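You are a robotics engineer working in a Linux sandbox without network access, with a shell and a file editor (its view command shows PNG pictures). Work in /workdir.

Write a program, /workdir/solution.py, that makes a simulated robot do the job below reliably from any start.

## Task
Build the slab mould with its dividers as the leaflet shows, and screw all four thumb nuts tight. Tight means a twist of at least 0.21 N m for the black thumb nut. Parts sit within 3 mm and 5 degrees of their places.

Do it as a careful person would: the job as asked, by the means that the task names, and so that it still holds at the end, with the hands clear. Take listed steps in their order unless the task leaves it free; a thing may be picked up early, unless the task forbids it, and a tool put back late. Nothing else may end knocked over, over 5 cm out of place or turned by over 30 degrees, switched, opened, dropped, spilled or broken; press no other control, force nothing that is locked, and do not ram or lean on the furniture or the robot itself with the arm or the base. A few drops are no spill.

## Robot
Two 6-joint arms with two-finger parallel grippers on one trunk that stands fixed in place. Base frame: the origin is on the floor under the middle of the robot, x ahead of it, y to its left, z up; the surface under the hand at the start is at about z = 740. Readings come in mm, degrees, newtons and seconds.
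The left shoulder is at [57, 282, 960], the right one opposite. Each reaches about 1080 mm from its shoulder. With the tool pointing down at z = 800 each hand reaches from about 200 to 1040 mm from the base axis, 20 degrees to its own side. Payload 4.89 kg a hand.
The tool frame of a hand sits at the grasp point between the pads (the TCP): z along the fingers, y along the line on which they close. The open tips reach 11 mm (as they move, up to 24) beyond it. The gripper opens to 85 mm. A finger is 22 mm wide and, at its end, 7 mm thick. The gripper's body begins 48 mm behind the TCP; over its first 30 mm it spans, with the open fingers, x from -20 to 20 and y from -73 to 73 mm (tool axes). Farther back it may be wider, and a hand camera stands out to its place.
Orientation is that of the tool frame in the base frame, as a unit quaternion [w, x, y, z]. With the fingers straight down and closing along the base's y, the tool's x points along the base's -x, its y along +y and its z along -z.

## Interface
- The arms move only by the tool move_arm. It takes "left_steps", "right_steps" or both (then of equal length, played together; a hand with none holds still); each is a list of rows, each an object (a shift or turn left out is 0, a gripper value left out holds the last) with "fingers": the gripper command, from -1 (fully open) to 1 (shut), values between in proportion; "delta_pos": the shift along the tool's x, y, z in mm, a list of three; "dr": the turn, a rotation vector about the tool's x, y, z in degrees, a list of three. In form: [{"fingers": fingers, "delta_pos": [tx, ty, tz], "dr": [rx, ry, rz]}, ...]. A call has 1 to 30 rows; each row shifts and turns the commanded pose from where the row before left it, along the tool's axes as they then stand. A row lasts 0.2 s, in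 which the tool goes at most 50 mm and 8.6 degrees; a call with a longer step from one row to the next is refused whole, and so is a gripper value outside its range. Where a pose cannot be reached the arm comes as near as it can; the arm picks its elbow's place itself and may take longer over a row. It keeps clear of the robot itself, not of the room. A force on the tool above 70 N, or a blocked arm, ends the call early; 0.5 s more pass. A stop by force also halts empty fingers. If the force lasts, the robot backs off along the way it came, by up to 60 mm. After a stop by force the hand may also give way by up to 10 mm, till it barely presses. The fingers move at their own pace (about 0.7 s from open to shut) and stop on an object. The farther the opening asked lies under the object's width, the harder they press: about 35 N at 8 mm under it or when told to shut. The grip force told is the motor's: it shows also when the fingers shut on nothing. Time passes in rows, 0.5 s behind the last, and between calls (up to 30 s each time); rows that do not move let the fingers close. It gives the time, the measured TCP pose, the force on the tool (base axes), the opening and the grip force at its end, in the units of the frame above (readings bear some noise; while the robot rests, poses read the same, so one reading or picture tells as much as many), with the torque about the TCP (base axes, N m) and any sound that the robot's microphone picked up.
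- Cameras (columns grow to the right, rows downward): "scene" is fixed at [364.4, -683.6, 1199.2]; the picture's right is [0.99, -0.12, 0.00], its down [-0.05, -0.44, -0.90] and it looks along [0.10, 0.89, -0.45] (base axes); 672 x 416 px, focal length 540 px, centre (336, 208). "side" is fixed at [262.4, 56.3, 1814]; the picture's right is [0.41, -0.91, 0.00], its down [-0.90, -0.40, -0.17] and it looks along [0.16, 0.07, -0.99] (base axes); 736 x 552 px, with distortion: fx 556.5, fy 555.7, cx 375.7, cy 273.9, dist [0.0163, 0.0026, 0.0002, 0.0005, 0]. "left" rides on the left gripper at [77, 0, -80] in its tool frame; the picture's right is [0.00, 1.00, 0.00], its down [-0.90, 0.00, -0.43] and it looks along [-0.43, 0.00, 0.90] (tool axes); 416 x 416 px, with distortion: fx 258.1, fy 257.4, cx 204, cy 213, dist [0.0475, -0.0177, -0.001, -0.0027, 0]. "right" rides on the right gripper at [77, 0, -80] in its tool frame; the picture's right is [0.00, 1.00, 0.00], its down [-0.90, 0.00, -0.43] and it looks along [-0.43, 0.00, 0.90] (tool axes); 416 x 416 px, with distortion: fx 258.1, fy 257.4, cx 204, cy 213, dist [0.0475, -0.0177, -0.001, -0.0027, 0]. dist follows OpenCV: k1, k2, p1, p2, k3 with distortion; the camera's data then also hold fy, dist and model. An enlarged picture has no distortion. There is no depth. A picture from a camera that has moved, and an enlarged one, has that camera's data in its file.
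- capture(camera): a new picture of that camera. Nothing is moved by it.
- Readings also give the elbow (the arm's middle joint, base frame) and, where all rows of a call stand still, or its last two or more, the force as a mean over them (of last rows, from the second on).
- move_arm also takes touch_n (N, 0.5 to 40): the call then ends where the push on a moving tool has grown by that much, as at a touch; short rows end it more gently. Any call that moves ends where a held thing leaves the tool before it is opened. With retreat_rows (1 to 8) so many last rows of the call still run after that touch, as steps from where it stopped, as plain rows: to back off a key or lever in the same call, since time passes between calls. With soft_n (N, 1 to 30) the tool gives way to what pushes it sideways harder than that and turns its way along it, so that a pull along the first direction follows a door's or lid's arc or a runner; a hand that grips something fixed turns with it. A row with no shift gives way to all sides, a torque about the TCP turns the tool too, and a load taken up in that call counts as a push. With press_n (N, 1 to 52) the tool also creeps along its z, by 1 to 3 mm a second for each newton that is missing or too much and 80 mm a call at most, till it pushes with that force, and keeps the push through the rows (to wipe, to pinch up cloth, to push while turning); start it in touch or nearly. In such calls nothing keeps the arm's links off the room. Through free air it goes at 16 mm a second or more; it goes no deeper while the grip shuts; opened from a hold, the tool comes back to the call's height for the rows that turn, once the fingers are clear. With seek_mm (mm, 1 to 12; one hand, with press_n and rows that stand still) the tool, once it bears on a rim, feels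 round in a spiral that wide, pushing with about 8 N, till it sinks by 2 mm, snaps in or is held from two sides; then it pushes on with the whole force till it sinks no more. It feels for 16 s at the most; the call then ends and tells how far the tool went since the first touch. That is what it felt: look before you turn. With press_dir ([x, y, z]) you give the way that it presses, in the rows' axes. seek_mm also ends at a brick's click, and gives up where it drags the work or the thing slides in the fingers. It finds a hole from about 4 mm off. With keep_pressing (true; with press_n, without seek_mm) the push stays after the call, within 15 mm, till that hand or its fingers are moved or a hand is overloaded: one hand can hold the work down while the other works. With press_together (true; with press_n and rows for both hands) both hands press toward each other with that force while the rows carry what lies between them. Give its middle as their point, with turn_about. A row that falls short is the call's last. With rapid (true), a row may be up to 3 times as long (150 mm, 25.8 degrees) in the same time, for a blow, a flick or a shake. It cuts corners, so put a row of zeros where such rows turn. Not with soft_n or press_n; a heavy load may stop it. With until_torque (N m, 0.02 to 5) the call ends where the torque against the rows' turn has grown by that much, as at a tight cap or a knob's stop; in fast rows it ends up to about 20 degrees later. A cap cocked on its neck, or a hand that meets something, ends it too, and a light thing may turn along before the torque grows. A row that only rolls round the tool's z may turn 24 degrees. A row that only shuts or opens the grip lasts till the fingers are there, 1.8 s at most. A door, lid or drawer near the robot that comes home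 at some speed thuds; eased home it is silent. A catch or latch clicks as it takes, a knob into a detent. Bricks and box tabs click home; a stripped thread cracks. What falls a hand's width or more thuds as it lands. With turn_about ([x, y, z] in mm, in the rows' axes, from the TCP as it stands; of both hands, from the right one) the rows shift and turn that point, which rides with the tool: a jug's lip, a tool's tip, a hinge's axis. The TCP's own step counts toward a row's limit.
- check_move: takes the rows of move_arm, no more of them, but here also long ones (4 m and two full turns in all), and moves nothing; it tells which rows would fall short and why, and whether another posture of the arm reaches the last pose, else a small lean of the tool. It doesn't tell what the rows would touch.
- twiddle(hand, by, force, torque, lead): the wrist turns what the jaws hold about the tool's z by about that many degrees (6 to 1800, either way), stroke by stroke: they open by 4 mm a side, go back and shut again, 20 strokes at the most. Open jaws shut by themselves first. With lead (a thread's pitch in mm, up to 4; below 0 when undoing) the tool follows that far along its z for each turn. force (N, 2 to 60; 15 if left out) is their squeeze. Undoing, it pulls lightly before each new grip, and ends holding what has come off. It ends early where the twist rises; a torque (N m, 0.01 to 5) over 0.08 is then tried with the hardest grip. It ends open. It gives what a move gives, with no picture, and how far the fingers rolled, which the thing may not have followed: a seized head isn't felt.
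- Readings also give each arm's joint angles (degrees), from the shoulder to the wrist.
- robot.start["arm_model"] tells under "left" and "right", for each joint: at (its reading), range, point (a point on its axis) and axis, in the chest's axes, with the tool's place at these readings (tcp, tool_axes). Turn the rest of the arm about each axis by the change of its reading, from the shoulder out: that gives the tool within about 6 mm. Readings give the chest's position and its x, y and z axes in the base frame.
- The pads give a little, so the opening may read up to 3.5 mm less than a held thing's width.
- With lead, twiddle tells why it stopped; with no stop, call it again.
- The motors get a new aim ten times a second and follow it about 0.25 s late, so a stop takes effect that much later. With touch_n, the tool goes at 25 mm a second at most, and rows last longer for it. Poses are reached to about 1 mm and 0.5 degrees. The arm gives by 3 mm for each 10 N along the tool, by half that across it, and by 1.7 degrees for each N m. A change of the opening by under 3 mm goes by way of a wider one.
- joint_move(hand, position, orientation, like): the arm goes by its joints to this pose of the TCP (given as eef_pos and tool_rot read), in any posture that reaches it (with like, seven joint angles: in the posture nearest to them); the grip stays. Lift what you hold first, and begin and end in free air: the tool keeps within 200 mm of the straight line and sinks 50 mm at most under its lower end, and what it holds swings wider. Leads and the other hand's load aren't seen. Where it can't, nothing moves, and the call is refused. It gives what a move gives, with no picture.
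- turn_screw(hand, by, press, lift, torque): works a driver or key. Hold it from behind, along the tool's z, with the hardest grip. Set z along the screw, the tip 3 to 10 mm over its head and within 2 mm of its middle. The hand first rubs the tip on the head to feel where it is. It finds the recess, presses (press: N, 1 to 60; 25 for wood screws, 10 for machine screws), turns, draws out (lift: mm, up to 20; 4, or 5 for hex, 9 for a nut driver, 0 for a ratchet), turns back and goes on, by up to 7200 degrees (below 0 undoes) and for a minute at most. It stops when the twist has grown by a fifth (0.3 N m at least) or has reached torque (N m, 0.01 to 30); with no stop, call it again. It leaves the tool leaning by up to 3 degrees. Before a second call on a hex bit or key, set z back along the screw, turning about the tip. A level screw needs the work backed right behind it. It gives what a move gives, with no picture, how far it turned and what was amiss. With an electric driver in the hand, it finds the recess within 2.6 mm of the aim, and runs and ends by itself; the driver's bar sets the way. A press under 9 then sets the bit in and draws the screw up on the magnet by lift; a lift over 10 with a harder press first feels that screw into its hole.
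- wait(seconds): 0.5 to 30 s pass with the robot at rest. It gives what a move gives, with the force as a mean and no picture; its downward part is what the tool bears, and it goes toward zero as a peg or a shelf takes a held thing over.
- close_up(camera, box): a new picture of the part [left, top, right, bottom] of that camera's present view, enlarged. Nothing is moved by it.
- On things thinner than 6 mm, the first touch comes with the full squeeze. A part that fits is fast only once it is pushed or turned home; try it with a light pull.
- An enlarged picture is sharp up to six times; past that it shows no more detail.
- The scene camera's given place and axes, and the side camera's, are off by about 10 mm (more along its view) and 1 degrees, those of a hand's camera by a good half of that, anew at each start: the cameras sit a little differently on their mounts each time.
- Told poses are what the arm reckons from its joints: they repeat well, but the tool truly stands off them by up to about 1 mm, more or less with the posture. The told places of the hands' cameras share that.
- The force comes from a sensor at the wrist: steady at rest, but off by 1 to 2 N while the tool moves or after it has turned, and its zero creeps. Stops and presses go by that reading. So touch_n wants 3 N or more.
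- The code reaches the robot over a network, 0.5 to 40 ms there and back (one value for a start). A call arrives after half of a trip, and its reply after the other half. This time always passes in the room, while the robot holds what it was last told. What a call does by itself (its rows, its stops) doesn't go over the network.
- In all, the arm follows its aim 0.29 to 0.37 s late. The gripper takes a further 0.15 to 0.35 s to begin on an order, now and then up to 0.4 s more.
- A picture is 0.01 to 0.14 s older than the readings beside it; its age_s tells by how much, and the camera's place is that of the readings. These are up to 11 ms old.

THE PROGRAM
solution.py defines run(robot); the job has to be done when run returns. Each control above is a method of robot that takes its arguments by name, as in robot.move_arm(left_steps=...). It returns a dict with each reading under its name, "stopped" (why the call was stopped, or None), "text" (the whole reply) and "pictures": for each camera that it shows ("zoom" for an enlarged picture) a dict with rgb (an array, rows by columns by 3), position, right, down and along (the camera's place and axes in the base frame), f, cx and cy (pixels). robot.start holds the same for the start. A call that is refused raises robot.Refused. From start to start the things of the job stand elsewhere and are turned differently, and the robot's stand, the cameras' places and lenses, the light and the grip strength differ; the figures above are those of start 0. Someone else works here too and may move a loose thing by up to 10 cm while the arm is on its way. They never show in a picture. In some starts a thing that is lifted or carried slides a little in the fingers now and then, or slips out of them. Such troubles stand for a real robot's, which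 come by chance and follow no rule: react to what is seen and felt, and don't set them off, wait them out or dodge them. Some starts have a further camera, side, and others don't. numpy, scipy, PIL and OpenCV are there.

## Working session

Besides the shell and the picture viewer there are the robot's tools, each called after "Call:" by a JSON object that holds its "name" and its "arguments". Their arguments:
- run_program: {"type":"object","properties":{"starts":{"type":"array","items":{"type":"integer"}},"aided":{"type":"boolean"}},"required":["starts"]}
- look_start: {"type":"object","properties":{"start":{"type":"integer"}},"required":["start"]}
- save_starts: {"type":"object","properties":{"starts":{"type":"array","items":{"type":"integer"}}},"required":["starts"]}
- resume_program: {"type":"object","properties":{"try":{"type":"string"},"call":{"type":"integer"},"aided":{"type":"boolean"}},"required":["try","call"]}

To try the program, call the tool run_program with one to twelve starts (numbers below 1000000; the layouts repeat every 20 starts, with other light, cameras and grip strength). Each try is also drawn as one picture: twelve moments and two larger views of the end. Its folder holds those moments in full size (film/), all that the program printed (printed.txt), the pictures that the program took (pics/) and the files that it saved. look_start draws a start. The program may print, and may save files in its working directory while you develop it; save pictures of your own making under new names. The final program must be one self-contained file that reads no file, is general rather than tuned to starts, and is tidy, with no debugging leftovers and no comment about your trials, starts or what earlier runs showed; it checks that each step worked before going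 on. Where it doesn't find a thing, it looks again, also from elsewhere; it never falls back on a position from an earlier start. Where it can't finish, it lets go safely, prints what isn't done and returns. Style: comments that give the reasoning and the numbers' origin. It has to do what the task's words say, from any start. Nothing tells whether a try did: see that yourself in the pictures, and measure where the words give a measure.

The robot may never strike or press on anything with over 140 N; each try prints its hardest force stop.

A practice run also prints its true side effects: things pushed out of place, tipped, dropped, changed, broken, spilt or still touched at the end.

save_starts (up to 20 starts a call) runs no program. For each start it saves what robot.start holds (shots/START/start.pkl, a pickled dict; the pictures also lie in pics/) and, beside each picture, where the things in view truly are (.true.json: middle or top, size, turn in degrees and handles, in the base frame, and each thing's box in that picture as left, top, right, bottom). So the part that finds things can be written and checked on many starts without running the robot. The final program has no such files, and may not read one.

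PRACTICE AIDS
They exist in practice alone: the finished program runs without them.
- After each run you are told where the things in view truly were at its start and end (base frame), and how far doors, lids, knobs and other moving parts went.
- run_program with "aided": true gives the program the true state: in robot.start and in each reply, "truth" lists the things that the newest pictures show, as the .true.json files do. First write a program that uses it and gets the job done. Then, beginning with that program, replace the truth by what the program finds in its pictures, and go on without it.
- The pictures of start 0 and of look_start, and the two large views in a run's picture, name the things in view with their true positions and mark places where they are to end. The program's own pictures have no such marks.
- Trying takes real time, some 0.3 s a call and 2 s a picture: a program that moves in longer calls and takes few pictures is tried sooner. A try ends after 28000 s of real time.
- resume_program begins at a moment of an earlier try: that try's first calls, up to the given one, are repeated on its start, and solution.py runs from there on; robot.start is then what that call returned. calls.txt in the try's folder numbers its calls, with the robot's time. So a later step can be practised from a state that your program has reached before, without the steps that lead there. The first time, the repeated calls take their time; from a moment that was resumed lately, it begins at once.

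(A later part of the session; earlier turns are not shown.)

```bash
    def table(self):
        return self.mould[2, 3] - LINER_OVER_TABLE

    @property
    def clear(self):
        """The height of the TCP at which open fingers pass over all parts, nuts on the studs too."""
        return self.table + 145

    # ------------------------------------------------------------------------ looking round

    def park(self, hand):
        # The left wrist stands out 200 mm, toward a wall some 780 mm left of the mould.
        y = min(520.0, (self.mould[1, 3] if self.mould is not None else 0.0) + 430) if hand is self.left else -520.0
        hand.travel(pose(420, y, 1040), over=max(hand.aim[2, 3], 950), gap=FULL_GAP)

    def use(self, hand):
        """Clears the other arm out of the way; calibrates this hand's camera at its first use."""
        if self.active is not hand:
            self.park(self.left if hand is self.right else self.right)
            self.active = hand
        if self.mould is not None and not hand.calibrated:
            self.calibrate(hand)
        return hand

    def look_down(self, hand, x, y):
        """A picture from 420 mm over the table; it covers some 320 by 600 mm."""
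        hand.travel(hand.over((x, y, 740.0), 420, pitch=12), over=950, gap=FULL_GAP)
        return hand.look()

    def find_mould(self, hand):
        """Finds the liner from high up, looking where it was last and then all over the table."""
        spots = [(540, 90), (420, -60), (420, 300), (660, 300), (660, -60)]
        if self.mould is not None:
            spots.insert(0, (self.mould[0, 3] + 10, self.mould[1, 3]))
        z = 740.0 + LINER_OVER_TABLE if self.mould is None else self.mould[2, 3]
        for x, y in spots:
            x = min(x, hand.axis[0] + math.sqrt(max(740 ** 2 - (y - hand.axis[1]) ** 2, 300 ** 2)))
            view = self.look_down(hand, x, y)
            guess = Plan([view], z, MAP_LOW, MAP_HIGH, 2.0).liner()
            if guess is not None:
                fit = Fit([view], guess, LINER_OUTLINE, "liner", LEVEL, search=8, reach=5)
                note("mould", fit)  #DEV
                self.mould = fit.pose
                return
        raise Trouble("the mould base is not to be seen")

    def calibrate(self, hand):
        """Finds how the hand's camera really sits, from views of the liner at many poses.

        Heights tell the camera's lean, yaws its place beside the fingers, pitches its place
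        along them. The poses change little by little, so each view is foreseen well enough.
        """
        self.find_mould(hand)
        turn = yaw_of(self.mould) - 90
        corners = [(x, y, 0) for x in (-107, 107) for y in (-78, 78)]
        sightings = []
        for yaw, pitch, height in ((0, 0, 400), (0, 0, 220), (0, -20, 240), (30, 10, 260), (80, 0, 230),
                                   (80, 0, 380), (0, 14, 260), (-80, 0, 380), (-80, 0, 230)):
            ahead = height * math.tan(math.radians(14 - 0.9 * pitch))
            goal = hand.over(self.mould[:3, 3], height, turn + yaw, pitch, ahead)
            excess = max(0.0, hand.stretch(goal) - 820)     # a stretched arm looks from nearer itself
            goal[:2, 3] -= excess * (goal[:2, 3] - hand.axis[:2]) / np.linalg.norm(goal[:2, 3] - hand.axis[:2])
            hand.travel(goal, over=self.clear)
            rough = Fit([hand.look()], self.mould, LINER_OUTLINE, "liner", LEVEL_AND_HEIGHT, search=12, reach=7)
            views = [hand.zoom(apply(rough.pose, corner), 30) for corner in corners]
            fit = Fit(views, rough.pose, LINER_OUTLINE, "liner", range(6), reach=3)
            for view, rows, spots in fit.matches:
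                sightings.append((view.told, rows, apply(inv(view.camera), spots)))
            hand.mount, self.mould, miss = solve_mount(sightings, hand.mount, self.mould)
            note("calib", yaw, pitch, height, fit, "| mount", show(hand.mount), show(self.mould), f"{miss:.3f}")  #DEV
        if miss > 0.5:
            raise Trouble(f"the {hand.side} camera's views of the liner do not agree")
        hand.calibrated = True

    def survey(self):
        """Pictures of the whole table, in two rows, each hand taking its own side."""
        self.overview, self.guesses = [], {}
        middle = self.mould[1, 3]
        for hand in sorted((self.left, self.right), key=lambda h: h is not self.active):
            self.use(hand)
            near_y, far_y = (middle + 150, middle + 400) if hand is self.left else (middle - 160, middle - 400)
            for x, y in ((650, near_y), (400, near_y), (400, far_y), (650, far_y)):
                self.overview.append(self.look_down(hand, x, y))

    def open_table(self, plan, kind):
        """Where loose parts can be: on the table, not on the mould and not on the leaflet."""
        local = np.abs(apply(inv(self.mould), plan.points))
        off_mould = (local[..., 0] > 152) | (local[..., 1] > 110)
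        # The table's rim is of the long walls' wood; other parts may lie over it.
        table = plan.hull("table", 10, 0 if kind is LONG_WALL else 24)
        return table & off_mould

    def guesses_for(self, kind):
        if kind not in self.guesses:
            plan = Plan(self.overview, self.table + kind.rest, MAP_LOW, MAP_HIGH, 2.0)
            found = plan.find(kind, self.open_table(plan, kind) & ~plan.hull("white", 24, 4))
            note("guesses", kind.name, [(round(s, 2), show(p)) for s, p in found])  #DEV
            self.guesses[kind] = [place for _, place in found]
        return self.guesses[kind]

    def inspect(self, hand, kind, guess):
        """Looks straight down on a part. Its exact pose, or None if none stands thereabouts."""
        for _ in range(3):
            yaw = wrap(yaw_of(guess), 180) if kind is not NUT else 0.0
            height = 290 if kind is LONG_WALL else 250
            pitch = 18 if kind is not NUT else 10
            guess = at_height(guess, self.table + kind.rest)
            goal = hand.over(guess[:3, 3], height, yaw, pitch)
            if hand.stretch(goal) > REACH - 30:
                goal = hand.over(guess[:3, 3], height, yaw, 0, ahead=0.35 * height)
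            hand.travel(goal, over=self.clear, gap=FULL_GAP)
            plan = Plan([hand.look()], guess[2, 3], guess[:2, 3] - 260, guess[:2, 3] + 260, 1.5)
            found = plan.find(kind, self.open_table(plan, kind))
            found = [(score - apart(place, guess) / 150, place) for score, place in found if score > 0.35]
            if not found:
                return None
            place = max(found, key=lambda item: item[0])[1]
            note("inspect", kind.name, show(guess), "->", show(place))  #DEV
            if apart(place, guess) < 15 and (kind is NUT or abs(wrap(yaw_of(place) - yaw, 180)) < 8):
                break
            guess = place
        ends = [(x * kind.length / 2, 0, 0) for x in (-1, 0, 1)]
        views = [hand.zoom(apply(place, ends[k:k + 2]), kind.width / 2 + 8) for k in ((0, 1) if kind is not NUT else (0,))]
        if kind is NUT:
            views = [hand.zoom(place[:3, 3], 25)]
        fits = [Fit(views, place @ pose(yaw=turn), kind.outline, kind, SHIFT if kind is NUT else LEVEL, search=5)
                for turn in ((0, 180) if kind.grooves else (0,))]
        note("  fits", *fits)  #DEV
        best = max(fits, key=lambda fit: fit.along + fit.across)
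        return best.pose if best.sure() else None

    # ------------------------------------------------------------------------ picking up

    def grip_pose(self, kind, place, turn):
        return place @ pose(yaw=turn) @ pose(-kind.grip_shift, 0, TIP_REACH - kind.grip_depth)

    def choose_hand(self, guess, seats):
        """The hand that has to stretch least for a part and the nearest of its seats."""
        def stretch(hand):
            return max(hand.stretch(guess), min(hand.stretch(self.mould @ seat.place) for seat in seats))

        if self.active is not None and stretch(self.active) < 780:
            return self.active
        return min((self.left, self.right), key=stretch)

    def choose_grip(self, hand, kind, place, seats):
        """(turn of the hand on the part, seat, part's pose in it) with the least wrist roll; or None."""
        options = []
        for turn in (0, 180):
            for order, seat in enumerate(seats):
                for target in seat.poses():
                    grips = [self.grip_pose(kind, frame, turn) for frame in (place, self.mould @ target)]
                    if all(hand.can_roll_to(grip) and hand.stretch(grip) < REACH for grip in grips):
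                        cost = sum(abs(yaw_of(grip)) for grip in grips) + 200 * order
                        options.append((cost, turn, seat, target))
        return min(options, key=lambda option: option[0])[1:] if options else None

    def pick(self, hand, kind, place, turn):
        """Grips a part and lifts it clear. None if it was not there any more or was missed."""
        hover = kind.grip_depth + 12
        hand.travel(raised(self.grip_pose(kind, place, turn), hover), over=self.clear, gap=kind.width + 13)
        # Someone may have moved the part meanwhile, so it is looked at once more.
        held = Held(hand, kind, place)
        fit = Fit(held.pictures(), place, held.outline, kind, SHIFT if kind is NUT else LEVEL, search=5)
        note("  hover", fit, "moved", show(inv(place) @ fit.pose))  #DEV
        if not fit.sure():
            return None
        place = fit.pose
        grip = self.grip_pose(kind, place, turn)
        hand.go(raised(grip, hover))
        hand.align(raised(grip, hover), np.array([[-30, 0, -TIP_REACH], [30, 0, -TIP_REACH]]), 0.5)
        if hand.feel_down(grip[2, 3], 5, touch=6):
            hand.go(raised(grip, hover))
            return None
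        hand.open_to(0)
        note("  gap", hand.gap, "force", hand.force)  #DEV
        held = Held(hand, kind, place)
        if not (kind.width - 4 < hand.gap < kind.width + 2 and held.measure_gripped()):
            hand.open_to(kind.width + 13)
            hand.go(raised(grip, hover))
            return None
        return held

    def carry_height(self, held):
        """The TCP's height at which the part's foot passes 30 mm over the nuts on the studs."""
        return self.table + 130 + held.kind.height - held.in_hand[2, 3]

    def lift(self, held):
        hand = held.hand
        hand.follow(hand.line(hand.aim, raised(hand.aim, 24), 6, eased=False), still=0)
        hand.go(at_height(hand.aim, self.carry_height(held)), speed=30)
        held.measure()

    # ------------------------------------------------------------------------ fitting in

    def measure_seat(self, held, seat, target):
        """Where the part has to go, from its guides as the holding hand's camera sees them."""
        hand = held.hand
        level = self.mould @ target @ inv(held.in_hand)
        yaw = yaw_of(level)
        heading = pose(*level[:3, 3], yaw)
        # The held part hides a strip below the camera, so the hand stands off toward the middle.
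        side = 1 if apply(inv(heading), self.mould[:3, 3])[1] < 0 else -1
        aside = 0 if held.kind is NUT else side * (22 + 1.3 * held.kind.width)
        expected, seen = [], []
        for frame, kind, point in seat.guides:
            frame = self.mould @ frame
            spot = apply(frame, point)
            height = self.carry_height(held) + 85 - spot[2]
            ahead = np.clip(apply(inv(heading), spot)[0] + 77, 10, 0.42 * height)
            hand.travel(hand.over(spot, height, yaw, 0, ahead, aside), over=self.carry_height(held))
            outline = STUD_TIP_OUTLINE if kind is None else near(kind.outline, point, 22)
            fit = Fit([hand.zoom(spot, 26)], frame, outline, kind or "white", SHIFT, search=5)
            note("  guide", fit, "off", show(inv(frame) @ fit.pose))  #DEV
            if not fit.sure(0.4):
                return None
            expected.append(spot)
            seen.append(apply(fit.pose, point))
        expected, seen = np.array(expected), np.array(seen)
        turn = 0.0
        if len(seen) == 2:
            (ex, ey, _), (sx, sy, _) = expected[1] - expected[0], seen[1] - seen[0]
            turn = wrap(math.degrees(math.atan2(sy, sx) - math.atan2(ey, ex)))
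            note("  span", round(math.hypot(sx, sy) - math.hypot(ex, ey), 2), "turn", round(turn, 2))  #DEV
        return pose(*seen.mean(axis=0), turn) @ pose(*-expected.mean(axis=0)) @ self.mould @ target

    def insert(self, held, seat, place):
        hand, kind = held.hand, held.kind
        goal = place @ inv(held.in_hand)
        travel = seat.entry - (seat.place[2, 3] - kind.height)      # from first touch to seated
        start = raised(goal, travel + 4)
        hand.travel(start, over=self.carry_height(held))
        feet = apply(held.in_hand, [(x * kind.length / 2, 0, -kind.height) for x in (-1, 1)])
        hand.align(start, feet, 0.4)
        before = hand.force
        for to_z, speed in ((goal[2, 3] + max(travel - 5, 0), 1.0), (goal[2, 3] + 3, 3.0), (goal[2, 3] - 4, 1.0)):
            if to_z < hand.aim[2, 3] - 1:
                touched = hand.feel_down(to_z, speed)
                note("  down", touched, show(inv(goal) @ hand.pose), "force", hand.force - before)  #DEV
                if touched:
                    break
        held.measure()
        return hand.pose[2, 3] - goal[2, 3] < 1.5

    def release(self, held):
        hand = held.hand
        hand.open_to(held.kind.width + 10)
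        hand.go(raised(hand.aim, held.kind.grip_depth + 10), speed=15)

    def check(self, hand, seat, target):
        kind = seat.kind
        yaw = yaw_of(hand.aim)
        hand.travel(hand.over(self.mould[:3, 3], 330, yaw, 0, ahead=70), over=self.clear, gap=FULL_GAP)
        view = hand.look()
        corners = [(x, y, 0) for x in (-107, 107) for y in (-78, 78)]
        views = [hand.zoom(apply(self.mould, corner), 50) for corner in corners]
        fit = Fit(views, self.mould, LINER_OUTLINE, "liner", LEVEL, search=5)
        note("  mould", fit)  #DEV
        if fit.sure(0.3):
            self.mould = fit.pose
        fit = Fit(views, self.mould @ target, kind.outline, kind, LEVEL_AND_HEIGHT, search=4)
        note("  placed", show(inv(self.mould @ target) @ fit.pose), fit.along, fit.across)  #DEV

    def place_one(self, seats):
        kind = seats[0].kind
        guess = self.guesses_for(kind).pop(0)
        hand = self.use(self.choose_hand(guess, seats))
        place = self.inspect(hand, kind, guess)
        if place is None:
            raise Trouble("not there")
        if kind is NUT:
            place = pose(*place[:3, 3])
        turn, seat, target = self.choose_grip(hand, kind, place, seats)
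        note("==", seat.name, hand.side, "t", hand.reply["time"])  #DEV
        held = self.pick(hand, kind, place, turn)
        if held is None:
            raise Trouble("missed")
        self.lift(held)
        place = self.measure_seat(held, seat, target)
        if place is None:
            raise Trouble("no guides")
        held.measure()
        if kind is NUT:
            self.screw(held, seat, place)
        else:
            if not self.insert(held, seat, place):
                raise Trouble("not in")
            self.release(held)
            self.check(hand, seat, target)
        self.done.append(seat.name)

    def build(self):
        self.find_mould(self.use(self.left))
        self.use(self.left)
        self.survey()
        for step in self.steps:
            while seats := [seat for seat in step if seat.name not in self.done]:
                self.place_one(seats)


def run(robot):
    try:
        Job(robot).build()
    except Trouble as trouble:
        print("Not done:", trouble)
E
cat > dev/build.sh <<'E'
#!/bin/bash
# dev/build.sh [extra.py]  -> solution.py with DEV lines
cd /workdir; cat src/[a-z]_*.py $1 > solution.py; python3 -m py_compile solution.py && rm -rf __pycache__
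E
chmod +x dev/build.sh; dev/build.sh; python3 - <<'E'
import pickle,sys,json,glob,time
exec(open('/workdir/solution.py').read())
ims=[]
for s in (2,7,9,10):
    log=pickle.load(open(f'/workdir/runs/008_start{s}/log.pkl','rb'))
    views=[View(z,np.eye(4),white_balance(z['rgb'],np.ones(3))) for _,z,_ in log]
    P=Plan(views,814,MAP_LOW,MAP_HIGH,2.0); m=P.hull('white',24,4)
    im=np.nan_to_num(P.rgb).clip(0,255); im[m]*=[1,.5,.5]; im[~P.hull('table',10,0)]*=0.5
    ims.append(im.astype('u1').transpose(1,0,2)[::-1,::-1,::-1][::2,::2])
    B=Plan(views[5:6],757,MAP_LOW,MAP_HIGH,2.0).liner()
    if B is not None: print(Fit(views[5:6],B,LINER_OUTLINE,'liner',LEVEL,search=8,reach=5))
cv2.imwrite('/workdir/view/a.png',np.vstack([np.hstack(ims[:2]),np.hstack(ims[2:])]))
E
```

```text
[633.37 89.27 757.00 | 80.80 0.00 0.00] along 1.00 across 1.00
[560.56 -19.50 757.00 | 91.53 0.00 0.00] along 1.00 across 1.00
[596.43 185.79 757.00 | 94.86 0.00 0.00] along 1.00 across 1.00
```

View /workdir/view/a.png

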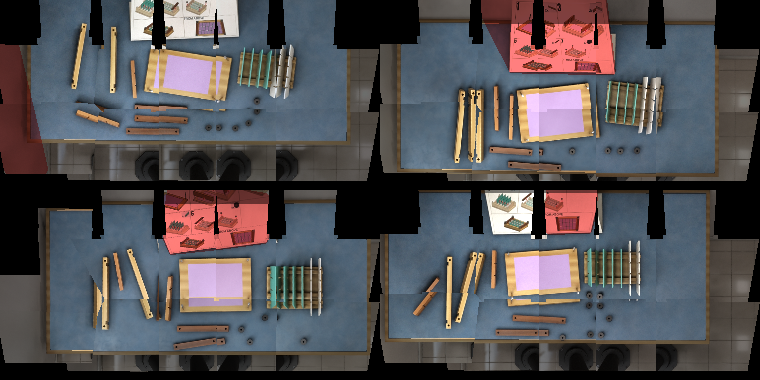

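```bash
cd /workdir && cat dev/build.sh && wc -l src/*.py
```

```text
#!/bin/bash
# dev/build.sh [extra.py]  -> solution.py with DEV lines
cd /workdir; cat src/[a-z]_*.py $1 > solution.py; python3 -m py_compile solution.py && rm -rf __pycache__
   79 src/a_geometry.py
   89 src/b_kit.py
  178 src/c_vision.py
  147 src/d_fit.py
  153 src/e_hand.py
  418 src/f_job.py
 1064 total
```

```bash
cd /workdir && cat src/a_geometry.py src/b_kit.py src/c_vision.py
```

```text
"""Builds the slab mould as its leaflet shows and screws the four thumb nuts tight.

Order of the leaflet: long walls over the studs (grooves inward), short walls into those
grooves (their own grooves inward), long dividers (slots up), short dividers (slots down),
battens over the studs, thumb nuts.

The fits have about a millimetre of play, so all is measured with the hand cameras. Each is
first calibrated on the base's purple liner. A part is then measured in the fingers and its
seat on the mould with the same camera, so that the errors that remain mostly cancel.

Lengths are in mm, angles in degrees. A pose is a 4 x 4 matrix. A part's frame has its origin
in the middle of its top face, x along it and z up; grooves open toward +y.
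"""
import itertools
import math

import cv2
import numpy as np
from scipy.optimize import least_squares
from scipy.spatial.transform import Rotation


class Trouble(Exception):
    """A step did not work; the caller may try it another way."""


# ---------------------------------------------------------------------------- geometry

def pose(x=0.0, y=0.0, z=0.0, yaw=0.0, pitch=0.0, roll=0.0):
    frame = np.eye(4)
    frame[:3, :3] = Rotation.from_euler("ZYX", [yaw, pitch, roll], degrees=True).as_matrix()
    frame[:3, 3] = x, y, z
    return frame


def angles(frame):
    """Yaw, pitch and roll, as pose() takes them."""
    return Rotation.from_matrix(frame[:3, :3]).as_euler("ZYX", degrees=True)


def yaw_of(frame):
    return math.degrees(math.atan2(frame[1, 0], frame[0, 0]))


def wrap(angle, period=360.0):
    return (angle + period / 2) % period - period / 2


def inv(frame):
    return np.linalg.inv(frame)


def apply(frame, points):
    return np.asarray(points, float) @ frame[:3, :3].T + frame[:3, 3]


def nudge(step):
    """The pose for a shift (mm) and a rotation vector (degrees), given as six numbers."""
    frame = np.eye(4)
    frame[:3, :3] = Rotation.from_rotvec(step[3:], degrees=True).as_matrix()
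    frame[:3, 3] = step[:3]
    return frame


def at_height(frame, z):
    frame = frame.copy()
    frame[2, 3] = z
    return frame


def raised(frame, by):
    return at_height(frame, frame[2, 3] + by)


def apart(a, b):
    """The level distance between two poses."""
    return float(np.linalg.norm(a[:2, 3] - b[:2, 3]))


# ---------------------------------------------------------------------------- the kit
# Sizes are as measured in close-ups of the parts. The mould's frame has its origin in the
# middle of the liner's surface, x along the long walls and z up.

LINER_OVER_TABLE = 17.0
STUD_X, STUD_Y, STUD_TOP = 132.0, 89.0, 67.0
WALL_TOP = 44.0             # 45 mm walls on the base's wood, just under the liner's surface
SHORT_WALL_X = 115.5        # middle of the long walls' 16.2 mm grooves
LONG_DIVIDER_Y = 27.0       # middle of the short walls' 5.2 mm grooves
SHORT_DIVIDER_X = (-66.0, -22.0, 22.0, 66.0)    # the long dividers' 5.2 mm slots
DIVIDER_TOP = 62.0
CHAMFER = 1.2               # on the dividers' corners and slot mouths


def edge(start, end, z=0.0):
    """Rows of (x, y, z, outward normal x, y) along an edge that has the part on its left.

    Short edges get as many as 8 points, since they alone fix a part's place along its length.
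    """
    start, end = np.array(start, float), np.array(end, float)
    length = np.linalg.norm(end - start)
    way = (end - start) / length
    margin = min(1.5, 0.3 * length)     # corners are rounded
    steps = np.linspace(margin, length - margin, max(8, int(length / 1.5)))
    return np.array([[*(start + s * way), z, way[1], -way[0]] for s in steps])


def circle(x, radius, hole=False, count=36):
    turn = np.linspace(0, 2 * math.pi, count, endpoint=False)
    rim = np.c_[np.cos(turn), np.sin(turn)]
    return np.c_[rim * radius + [x, 0], np.zeros(count), -rim if hole else rim]


def bar(length, width, notches=(), notch_width=0.0, notch_depth=0.0):
    """The outline of a rectangle with notches in its +y side."""
    x, y = length / 2, width / 2
    corners = [(-x, y), (-x, -y), (x, -y), (x, y)]
    for middle in sorted(notches, reverse=True):
        right, left = middle + notch_width / 2, middle - notch_width / 2
        corners += [(right, y), (right, y - notch_depth), (left, y - notch_depth), (left, y)]
    return np.vstack([edge(a, b) for a, b in zip(corners, corners[1:] + corners[:1])])


def divider_top(length, slots=()):
    """The outline of a 4 mm sheet's top edge; its ends show at the foot of their chamfers."""
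    cuts = [-length / 2] + [s + side * 2.6 for s in slots for side in (-1, 1)] + [length / 2]
    edges = []
    for a, b in zip(cuts[::2], cuts[1::2]):
        edges += [edge((a, -2), (b, -2)), edge((b, -2), (b, 2), -CHAMFER),
                  edge((b, 2), (a, 2)), edge((a, 2), (a, -2), -CHAMFER)]
    return np.vstack(edges)


class Kind:
    """A kind of part.

    rest: the height of its top over the table where it waits. grip_depth: how far the
    fingertips go down its sides. grip_shift: how far from its middle it is gripped, so that
    the hand's camera, which sees up to about 85 mm from the fingers, has a groove, hole or
    end of it in view.
    """

    def __init__(self, name, size, outline, rest, grip_depth, grip_shift=0.0, grooves=()):
        self.name, self.outline, self.rest, self.grooves = name, outline, rest, grooves
        self.length, self.width, self.height = size
        self.grip_depth, self.grip_shift = grip_depth, grip_shift


LONG_WALL = Kind("long wall", (292, 20, 45),
                 np.vstack([bar(292, 20, (-SHORT_WALL_X, SHORT_WALL_X), 16.2, 5),
                            circle(-STUD_X, 4.8, True), circle(STUD_X, 4.8, True)]),
                 rest=45, grip_depth=32, grip_shift=30,
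                 grooves=((-SHORT_WALL_X, 7.5), (SHORT_WALL_X, 7.5)))
SHORT_WALL = Kind("short wall", (167, 15, 45),
                  bar(167, 15, (-LONG_DIVIDER_Y, LONG_DIVIDER_Y), 5.2, 4),
                  rest=45, grip_depth=32, grip_shift=2,
                  grooves=((-LONG_DIVIDER_Y, 5.5), (LONG_DIVIDER_Y, 5.5)))
LONG_DIVIDER = Kind("long divider", (223, 4, 62), divider_top(223, SHORT_DIVIDER_X),
                    rest=74, grip_depth=28)
SHORT_DIVIDER = Kind("short divider", (157, 4, 62), divider_top(157), rest=74, grip_depth=28)
BATTEN = Kind("batten", (204, 28, 14),
              np.vstack([bar(204, 28), circle(-STUD_Y, 4.9, True), circle(STUD_Y, 4.9, True)]),
              rest=14, grip_depth=11, grip_shift=8)
NUT = Kind("thumb nut", (29, 29, 18), np.vstack([circle(0, 13.5, count=60), circle(0, 4.3, True)]),
           rest=18, grip_depth=12)
LINER_OUTLINE = bar(214, 156)
STUD_TIP_OUTLINE = circle(0, 3.0)      # the bright flat top of an 8 mm stud


# ---------------------------------------------------------------------------- pictures

TABLE_COLOUR = np.array([80.0, 98.0, 114.0])    # the table's blue at an average exposure


class View:
    """An undistorted picture, with the camera's told pose and the error of its mount."""

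    def __init__(self, picture, mount, gains):
        self.rgb = (picture["rgb"] * gains).astype(np.float32)
        axes = np.stack([picture["right"], picture["down"], picture["along"]], axis=1)
        self.told = np.eye(4)
        self.told[:3, :3] = Rotation.from_matrix(axes).as_matrix()
        self.told[:3, 3] = picture["position"]
        self.mount = mount
        self.focal = picture["f"]
        # The told centre counts from the picture's corner, arrays from the first pixel's middle.
        self.centre = np.array([picture["cx"], picture["cy"]]) - 0.5

    @property
    def camera(self):
        return self.told @ self.mount

    def slopes(self, points):
        """The points' directions from the camera, as right and down over along."""
        local = apply(inv(self.camera), points)
        return local[..., :2] / np.maximum(local[..., 2:], 1e-3)

    def colours(self, points):
        """The colours seen at a two-dimensional array of points; NaN outside the picture."""
        pixels = (self.slopes(points) * self.focal + self.centre).astype(np.float32)
        return cv2.remap(self.rgb, pixels[..., 0], pixels[..., 1], cv2.INTER_LINEAR,
                         borderMode=cv2.BORDER_CONSTANT, borderValue=(np.nan,) * 3)


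def white_balance(rgb, otherwise):
    """Factors that undo a picture's exposure and colour cast, going by the table's blue."""
    pixels = rgb.reshape(-1, 3).astype(float)
    red, green, blue = pixels.T
    table = (blue > 1.15 * red) & (blue > 1.05 * green) & (green > 1.05 * red) & (green > 35)
    return TABLE_COLOUR / np.median(pixels[table], axis=0) if table.mean() > 0.1 else otherwise


def ramp(value, low, high):
    return np.clip((value - low) / (high - low), 0, 1)


def likeness(rgb, what):
    """How much each colour is that of a kind's top face, of the liner or of the table.

    Hue picks the material. Brightness then sets a top face apart from the sides under it,
    which get about two thirds of its light.
    """
    red, green, blue = np.moveaxis(np.nan_to_num(rgb) + 1.0, -1, 0)
    wood = ramp(red / blue, 1.2, 1.4)
    if what == "table":
        return ramp(blue / red, 1.15, 1.3) * ramp(blue / green, 1.0, 1.08) * ramp(green / red, 1.0, 1.1)
    if what == "liner":
        return ramp(red / green, 1.02, 1.1) * ramp(blue / green, 1.08, 1.18) * ramp(green, 50, 80)
    if what is LONG_WALL:
        return wood * ramp(green / red, 0.73, 0.79) * red / 210
    if what is SHORT_WALL:
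        return wood * ramp(green / red, 0.82, 0.77) * red / 210
    if what is BATTEN:
        return ramp(red / blue, 1.1, 1.3) * ramp(green / red, 0.86, 0.8) * ramp(red, 215, 180) * ramp(red, 60, 110)
    if what is SHORT_DIVIDER:
        return ramp(green / red, 1.2, 1.4) * ramp(green / blue, 0.92, 0.98) * green / 200
    low, high = np.minimum(np.minimum(red, green), blue), np.maximum(np.maximum(red, green), blue)
    if what is LONG_DIVIDER or what == "white":
        return ramp(low / high, 0.75, 0.85) * low / 220
    return np.maximum(ramp(low / high, 0.76, 0.86) * ramp(high, 150, 120), ramp(high, 40, 28)) * (high > 1)


class Plan:
    """A map of one level plane, stitched from views; each spot from the view most overhead."""

    def __init__(self, views, z, low, high, cell):
        self.z, self.low, self.cell = z, np.array(low, float), cell
        x, y = np.meshgrid(np.arange(low[0], high[0], cell), np.arange(low[1], high[1], cell))
        self.points = np.stack([x, y, np.full_like(x, z)], axis=-1)
        self.rgb = np.full(self.points.shape, np.nan, np.float32)
        nearest = np.full(x.shape, np.inf)
        for view in views:
            rgb = view.colours(self.points)
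            right, down = np.moveaxis(view.slopes(self.points), -1, 0)
            # The open fingers fill the picture's lower corners, the palm its lower edge.
            clear = ((down < 0.08) | (np.abs(right) < 0.26)) & (down < 0.68)
            offset = np.linalg.norm(self.points[..., :2] - view.camera[:2, 3], axis=-1)
            better = clear & np.isfinite(rgb[..., 0]) & (offset < nearest)
            self.rgb[better], nearest[better] = rgb[better], offset[better]

    def likeness(self, what):
        return likeness(self.rgb, what).astype(np.float32)

    def hull(self, what, solid, margin):
        """A mask of the hull of all patches of a colour at least `solid` wide, with a margin."""
        def disc(width):
            return cv2.getStructuringElement(cv2.MORPH_ELLIPSE, (int(width / self.cell) | 1,) * 2)

        patches = cv2.morphologyEx((self.likeness(what) > 0.6).astype(np.uint8), cv2.MORPH_OPEN, disc(solid))
        if what == "white" and patches.any():       # of white, the leaflet alone
            _, labels, stats, _ = cv2.connectedComponentsWithStats(cv2.dilate(patches, disc(30)))
            patches *= labels == 1 + stats[1:, cv2.CC_STAT_AREA].argmax()
        mask = np.zeros_like(patches)
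        if patches.any():
            cv2.fillConvexPoly(mask, cv2.convexHull(cv2.findNonZero(patches)), 1)
        return cv2.dilate(mask, disc(2 * margin)) > 0

    def liner(self):
        """The liner's pose, from the rectangle round its purple; None if none has its size."""
        purple = (self.likeness("liner") > 0.5).astype(np.uint8)
        # Dividers and their shadows cut the liner into fields, up to 30 mm apart as seen.
        for bridge in (4, 30):
            size = int(bridge / self.cell) | 1
            joined = cv2.morphologyEx(purple, cv2.MORPH_CLOSE, np.ones((size, size), np.uint8))
            for contour in cv2.findContours(joined, cv2.RETR_EXTERNAL, cv2.CHAIN_APPROX_SIMPLE)[0]:
                middle, sides, turn = cv2.minAreaRect(contour)
                if abs(max(sides) * self.cell - 214) < 18 and abs(min(sides) * self.cell - 156) < 15:
                    turn += 0 if sides[0] > sides[1] else 90
                    return pose(*(self.low + np.array(middle) * self.cell), self.z, turn % 180)
        return None

    def find(self, kind, allowed):
        """(score, pose) of the things of a kind that stand within a mask, the best first."""
        strength = self.likeness(kind) * allowed
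        score, turn = self._discs(strength) if kind is NUT else self._bars(strength, kind)
        found = []
        while score.max() > 0.25 and len(found) < 6:
            best = np.unravel_index(score.argmax(), score.shape)
            place = pose(*self.points[best], turn[best])
            found.append((float(score[best]), place))
            local = np.abs(apply(inv(place), self.points))
            score[(local[..., 0] < kind.length * 0.8) & (local[..., 1] < kind.width / 2 + 18)] = 0
        return found

    def _discs(self, strength):
        """Per spot: a nut-sized disc's likeness less that of the ring round it."""
        half = int(26 / self.cell)
        radius = np.hypot(*np.mgrid[-half:half + 1, -half:half + 1]) * self.cell
        disc, ring = radius < 13, (radius > 19) & (radius < 26)
        kernel = (disc / disc.sum() - 1.5 * ring / ring.sum()).astype(np.float32)
        return cv2.filter2D(strength, -1, kernel), np.zeros_like(strength)

    def _bars(self, strength, kind):
        """Per spot: the score and turn of the bar that fits best.

        A bar has its colour in all four quarters of its length, and less of it beyond both
        sides and both ends.
        """
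        score, turns = np.zeros_like(strength), np.zeros_like(strength)
        rows, columns = np.nonzero(strength > 0.3)
        if len(rows) < 20:
            return score, turns
        middle, radius = cv2.minEnclosingCircle(np.c_[columns, rows].astype(np.float32))
        size = int(2 * radius + 40 / self.cell)
        length, width, band = kind.length / self.cell, kind.width / self.cell, 4 / self.cell

        def mean(image, long, wide, *offsets):
            blurred = cv2.blur(image, (int(long) | 1, int(wide) | 1))
            return [np.roll(blurred, (round(dy), round(dx)), (0, 1)) for dx, dy in offsets]

        for turn in np.arange(0, 180, 1.0 if kind.width < 10 else 2.0):
            warp = cv2.getRotationMatrix2D(middle, turn, 1.0)
            warp[:, 2] += size / 2 - np.array(middle)
            image = cv2.warpAffine(strength, warp, (size, size))
            quarters = mean(image, 0.23 * length, 0.7 * width,
                            *[(share * length, 0) for share in (-0.36, -0.12, 0.12, 0.36)])
            inside = np.minimum.reduce(quarters)
            sides = mean(image, 0.9 * length, band, (0, width / 2 + band), (0, -width / 2 - band))
            ends = mean(image, band, 0.7 * width, (length / 2 + 1.5 * band, 0), (-length / 2 - 1.5 * band, 0))
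            around = sides + ends
            fit = (inside - sum(around) / 4) * (np.maximum.reduce(around) < 0.9 * inside)
            fit = cv2.warpAffine(fit, warp, strength.shape[::-1], flags=cv2.INTER_LINEAR | cv2.WARP_INVERSE_MAP)
            turns[fit > score] = turn
            score = np.maximum(score, fit)
        return score, turns
```

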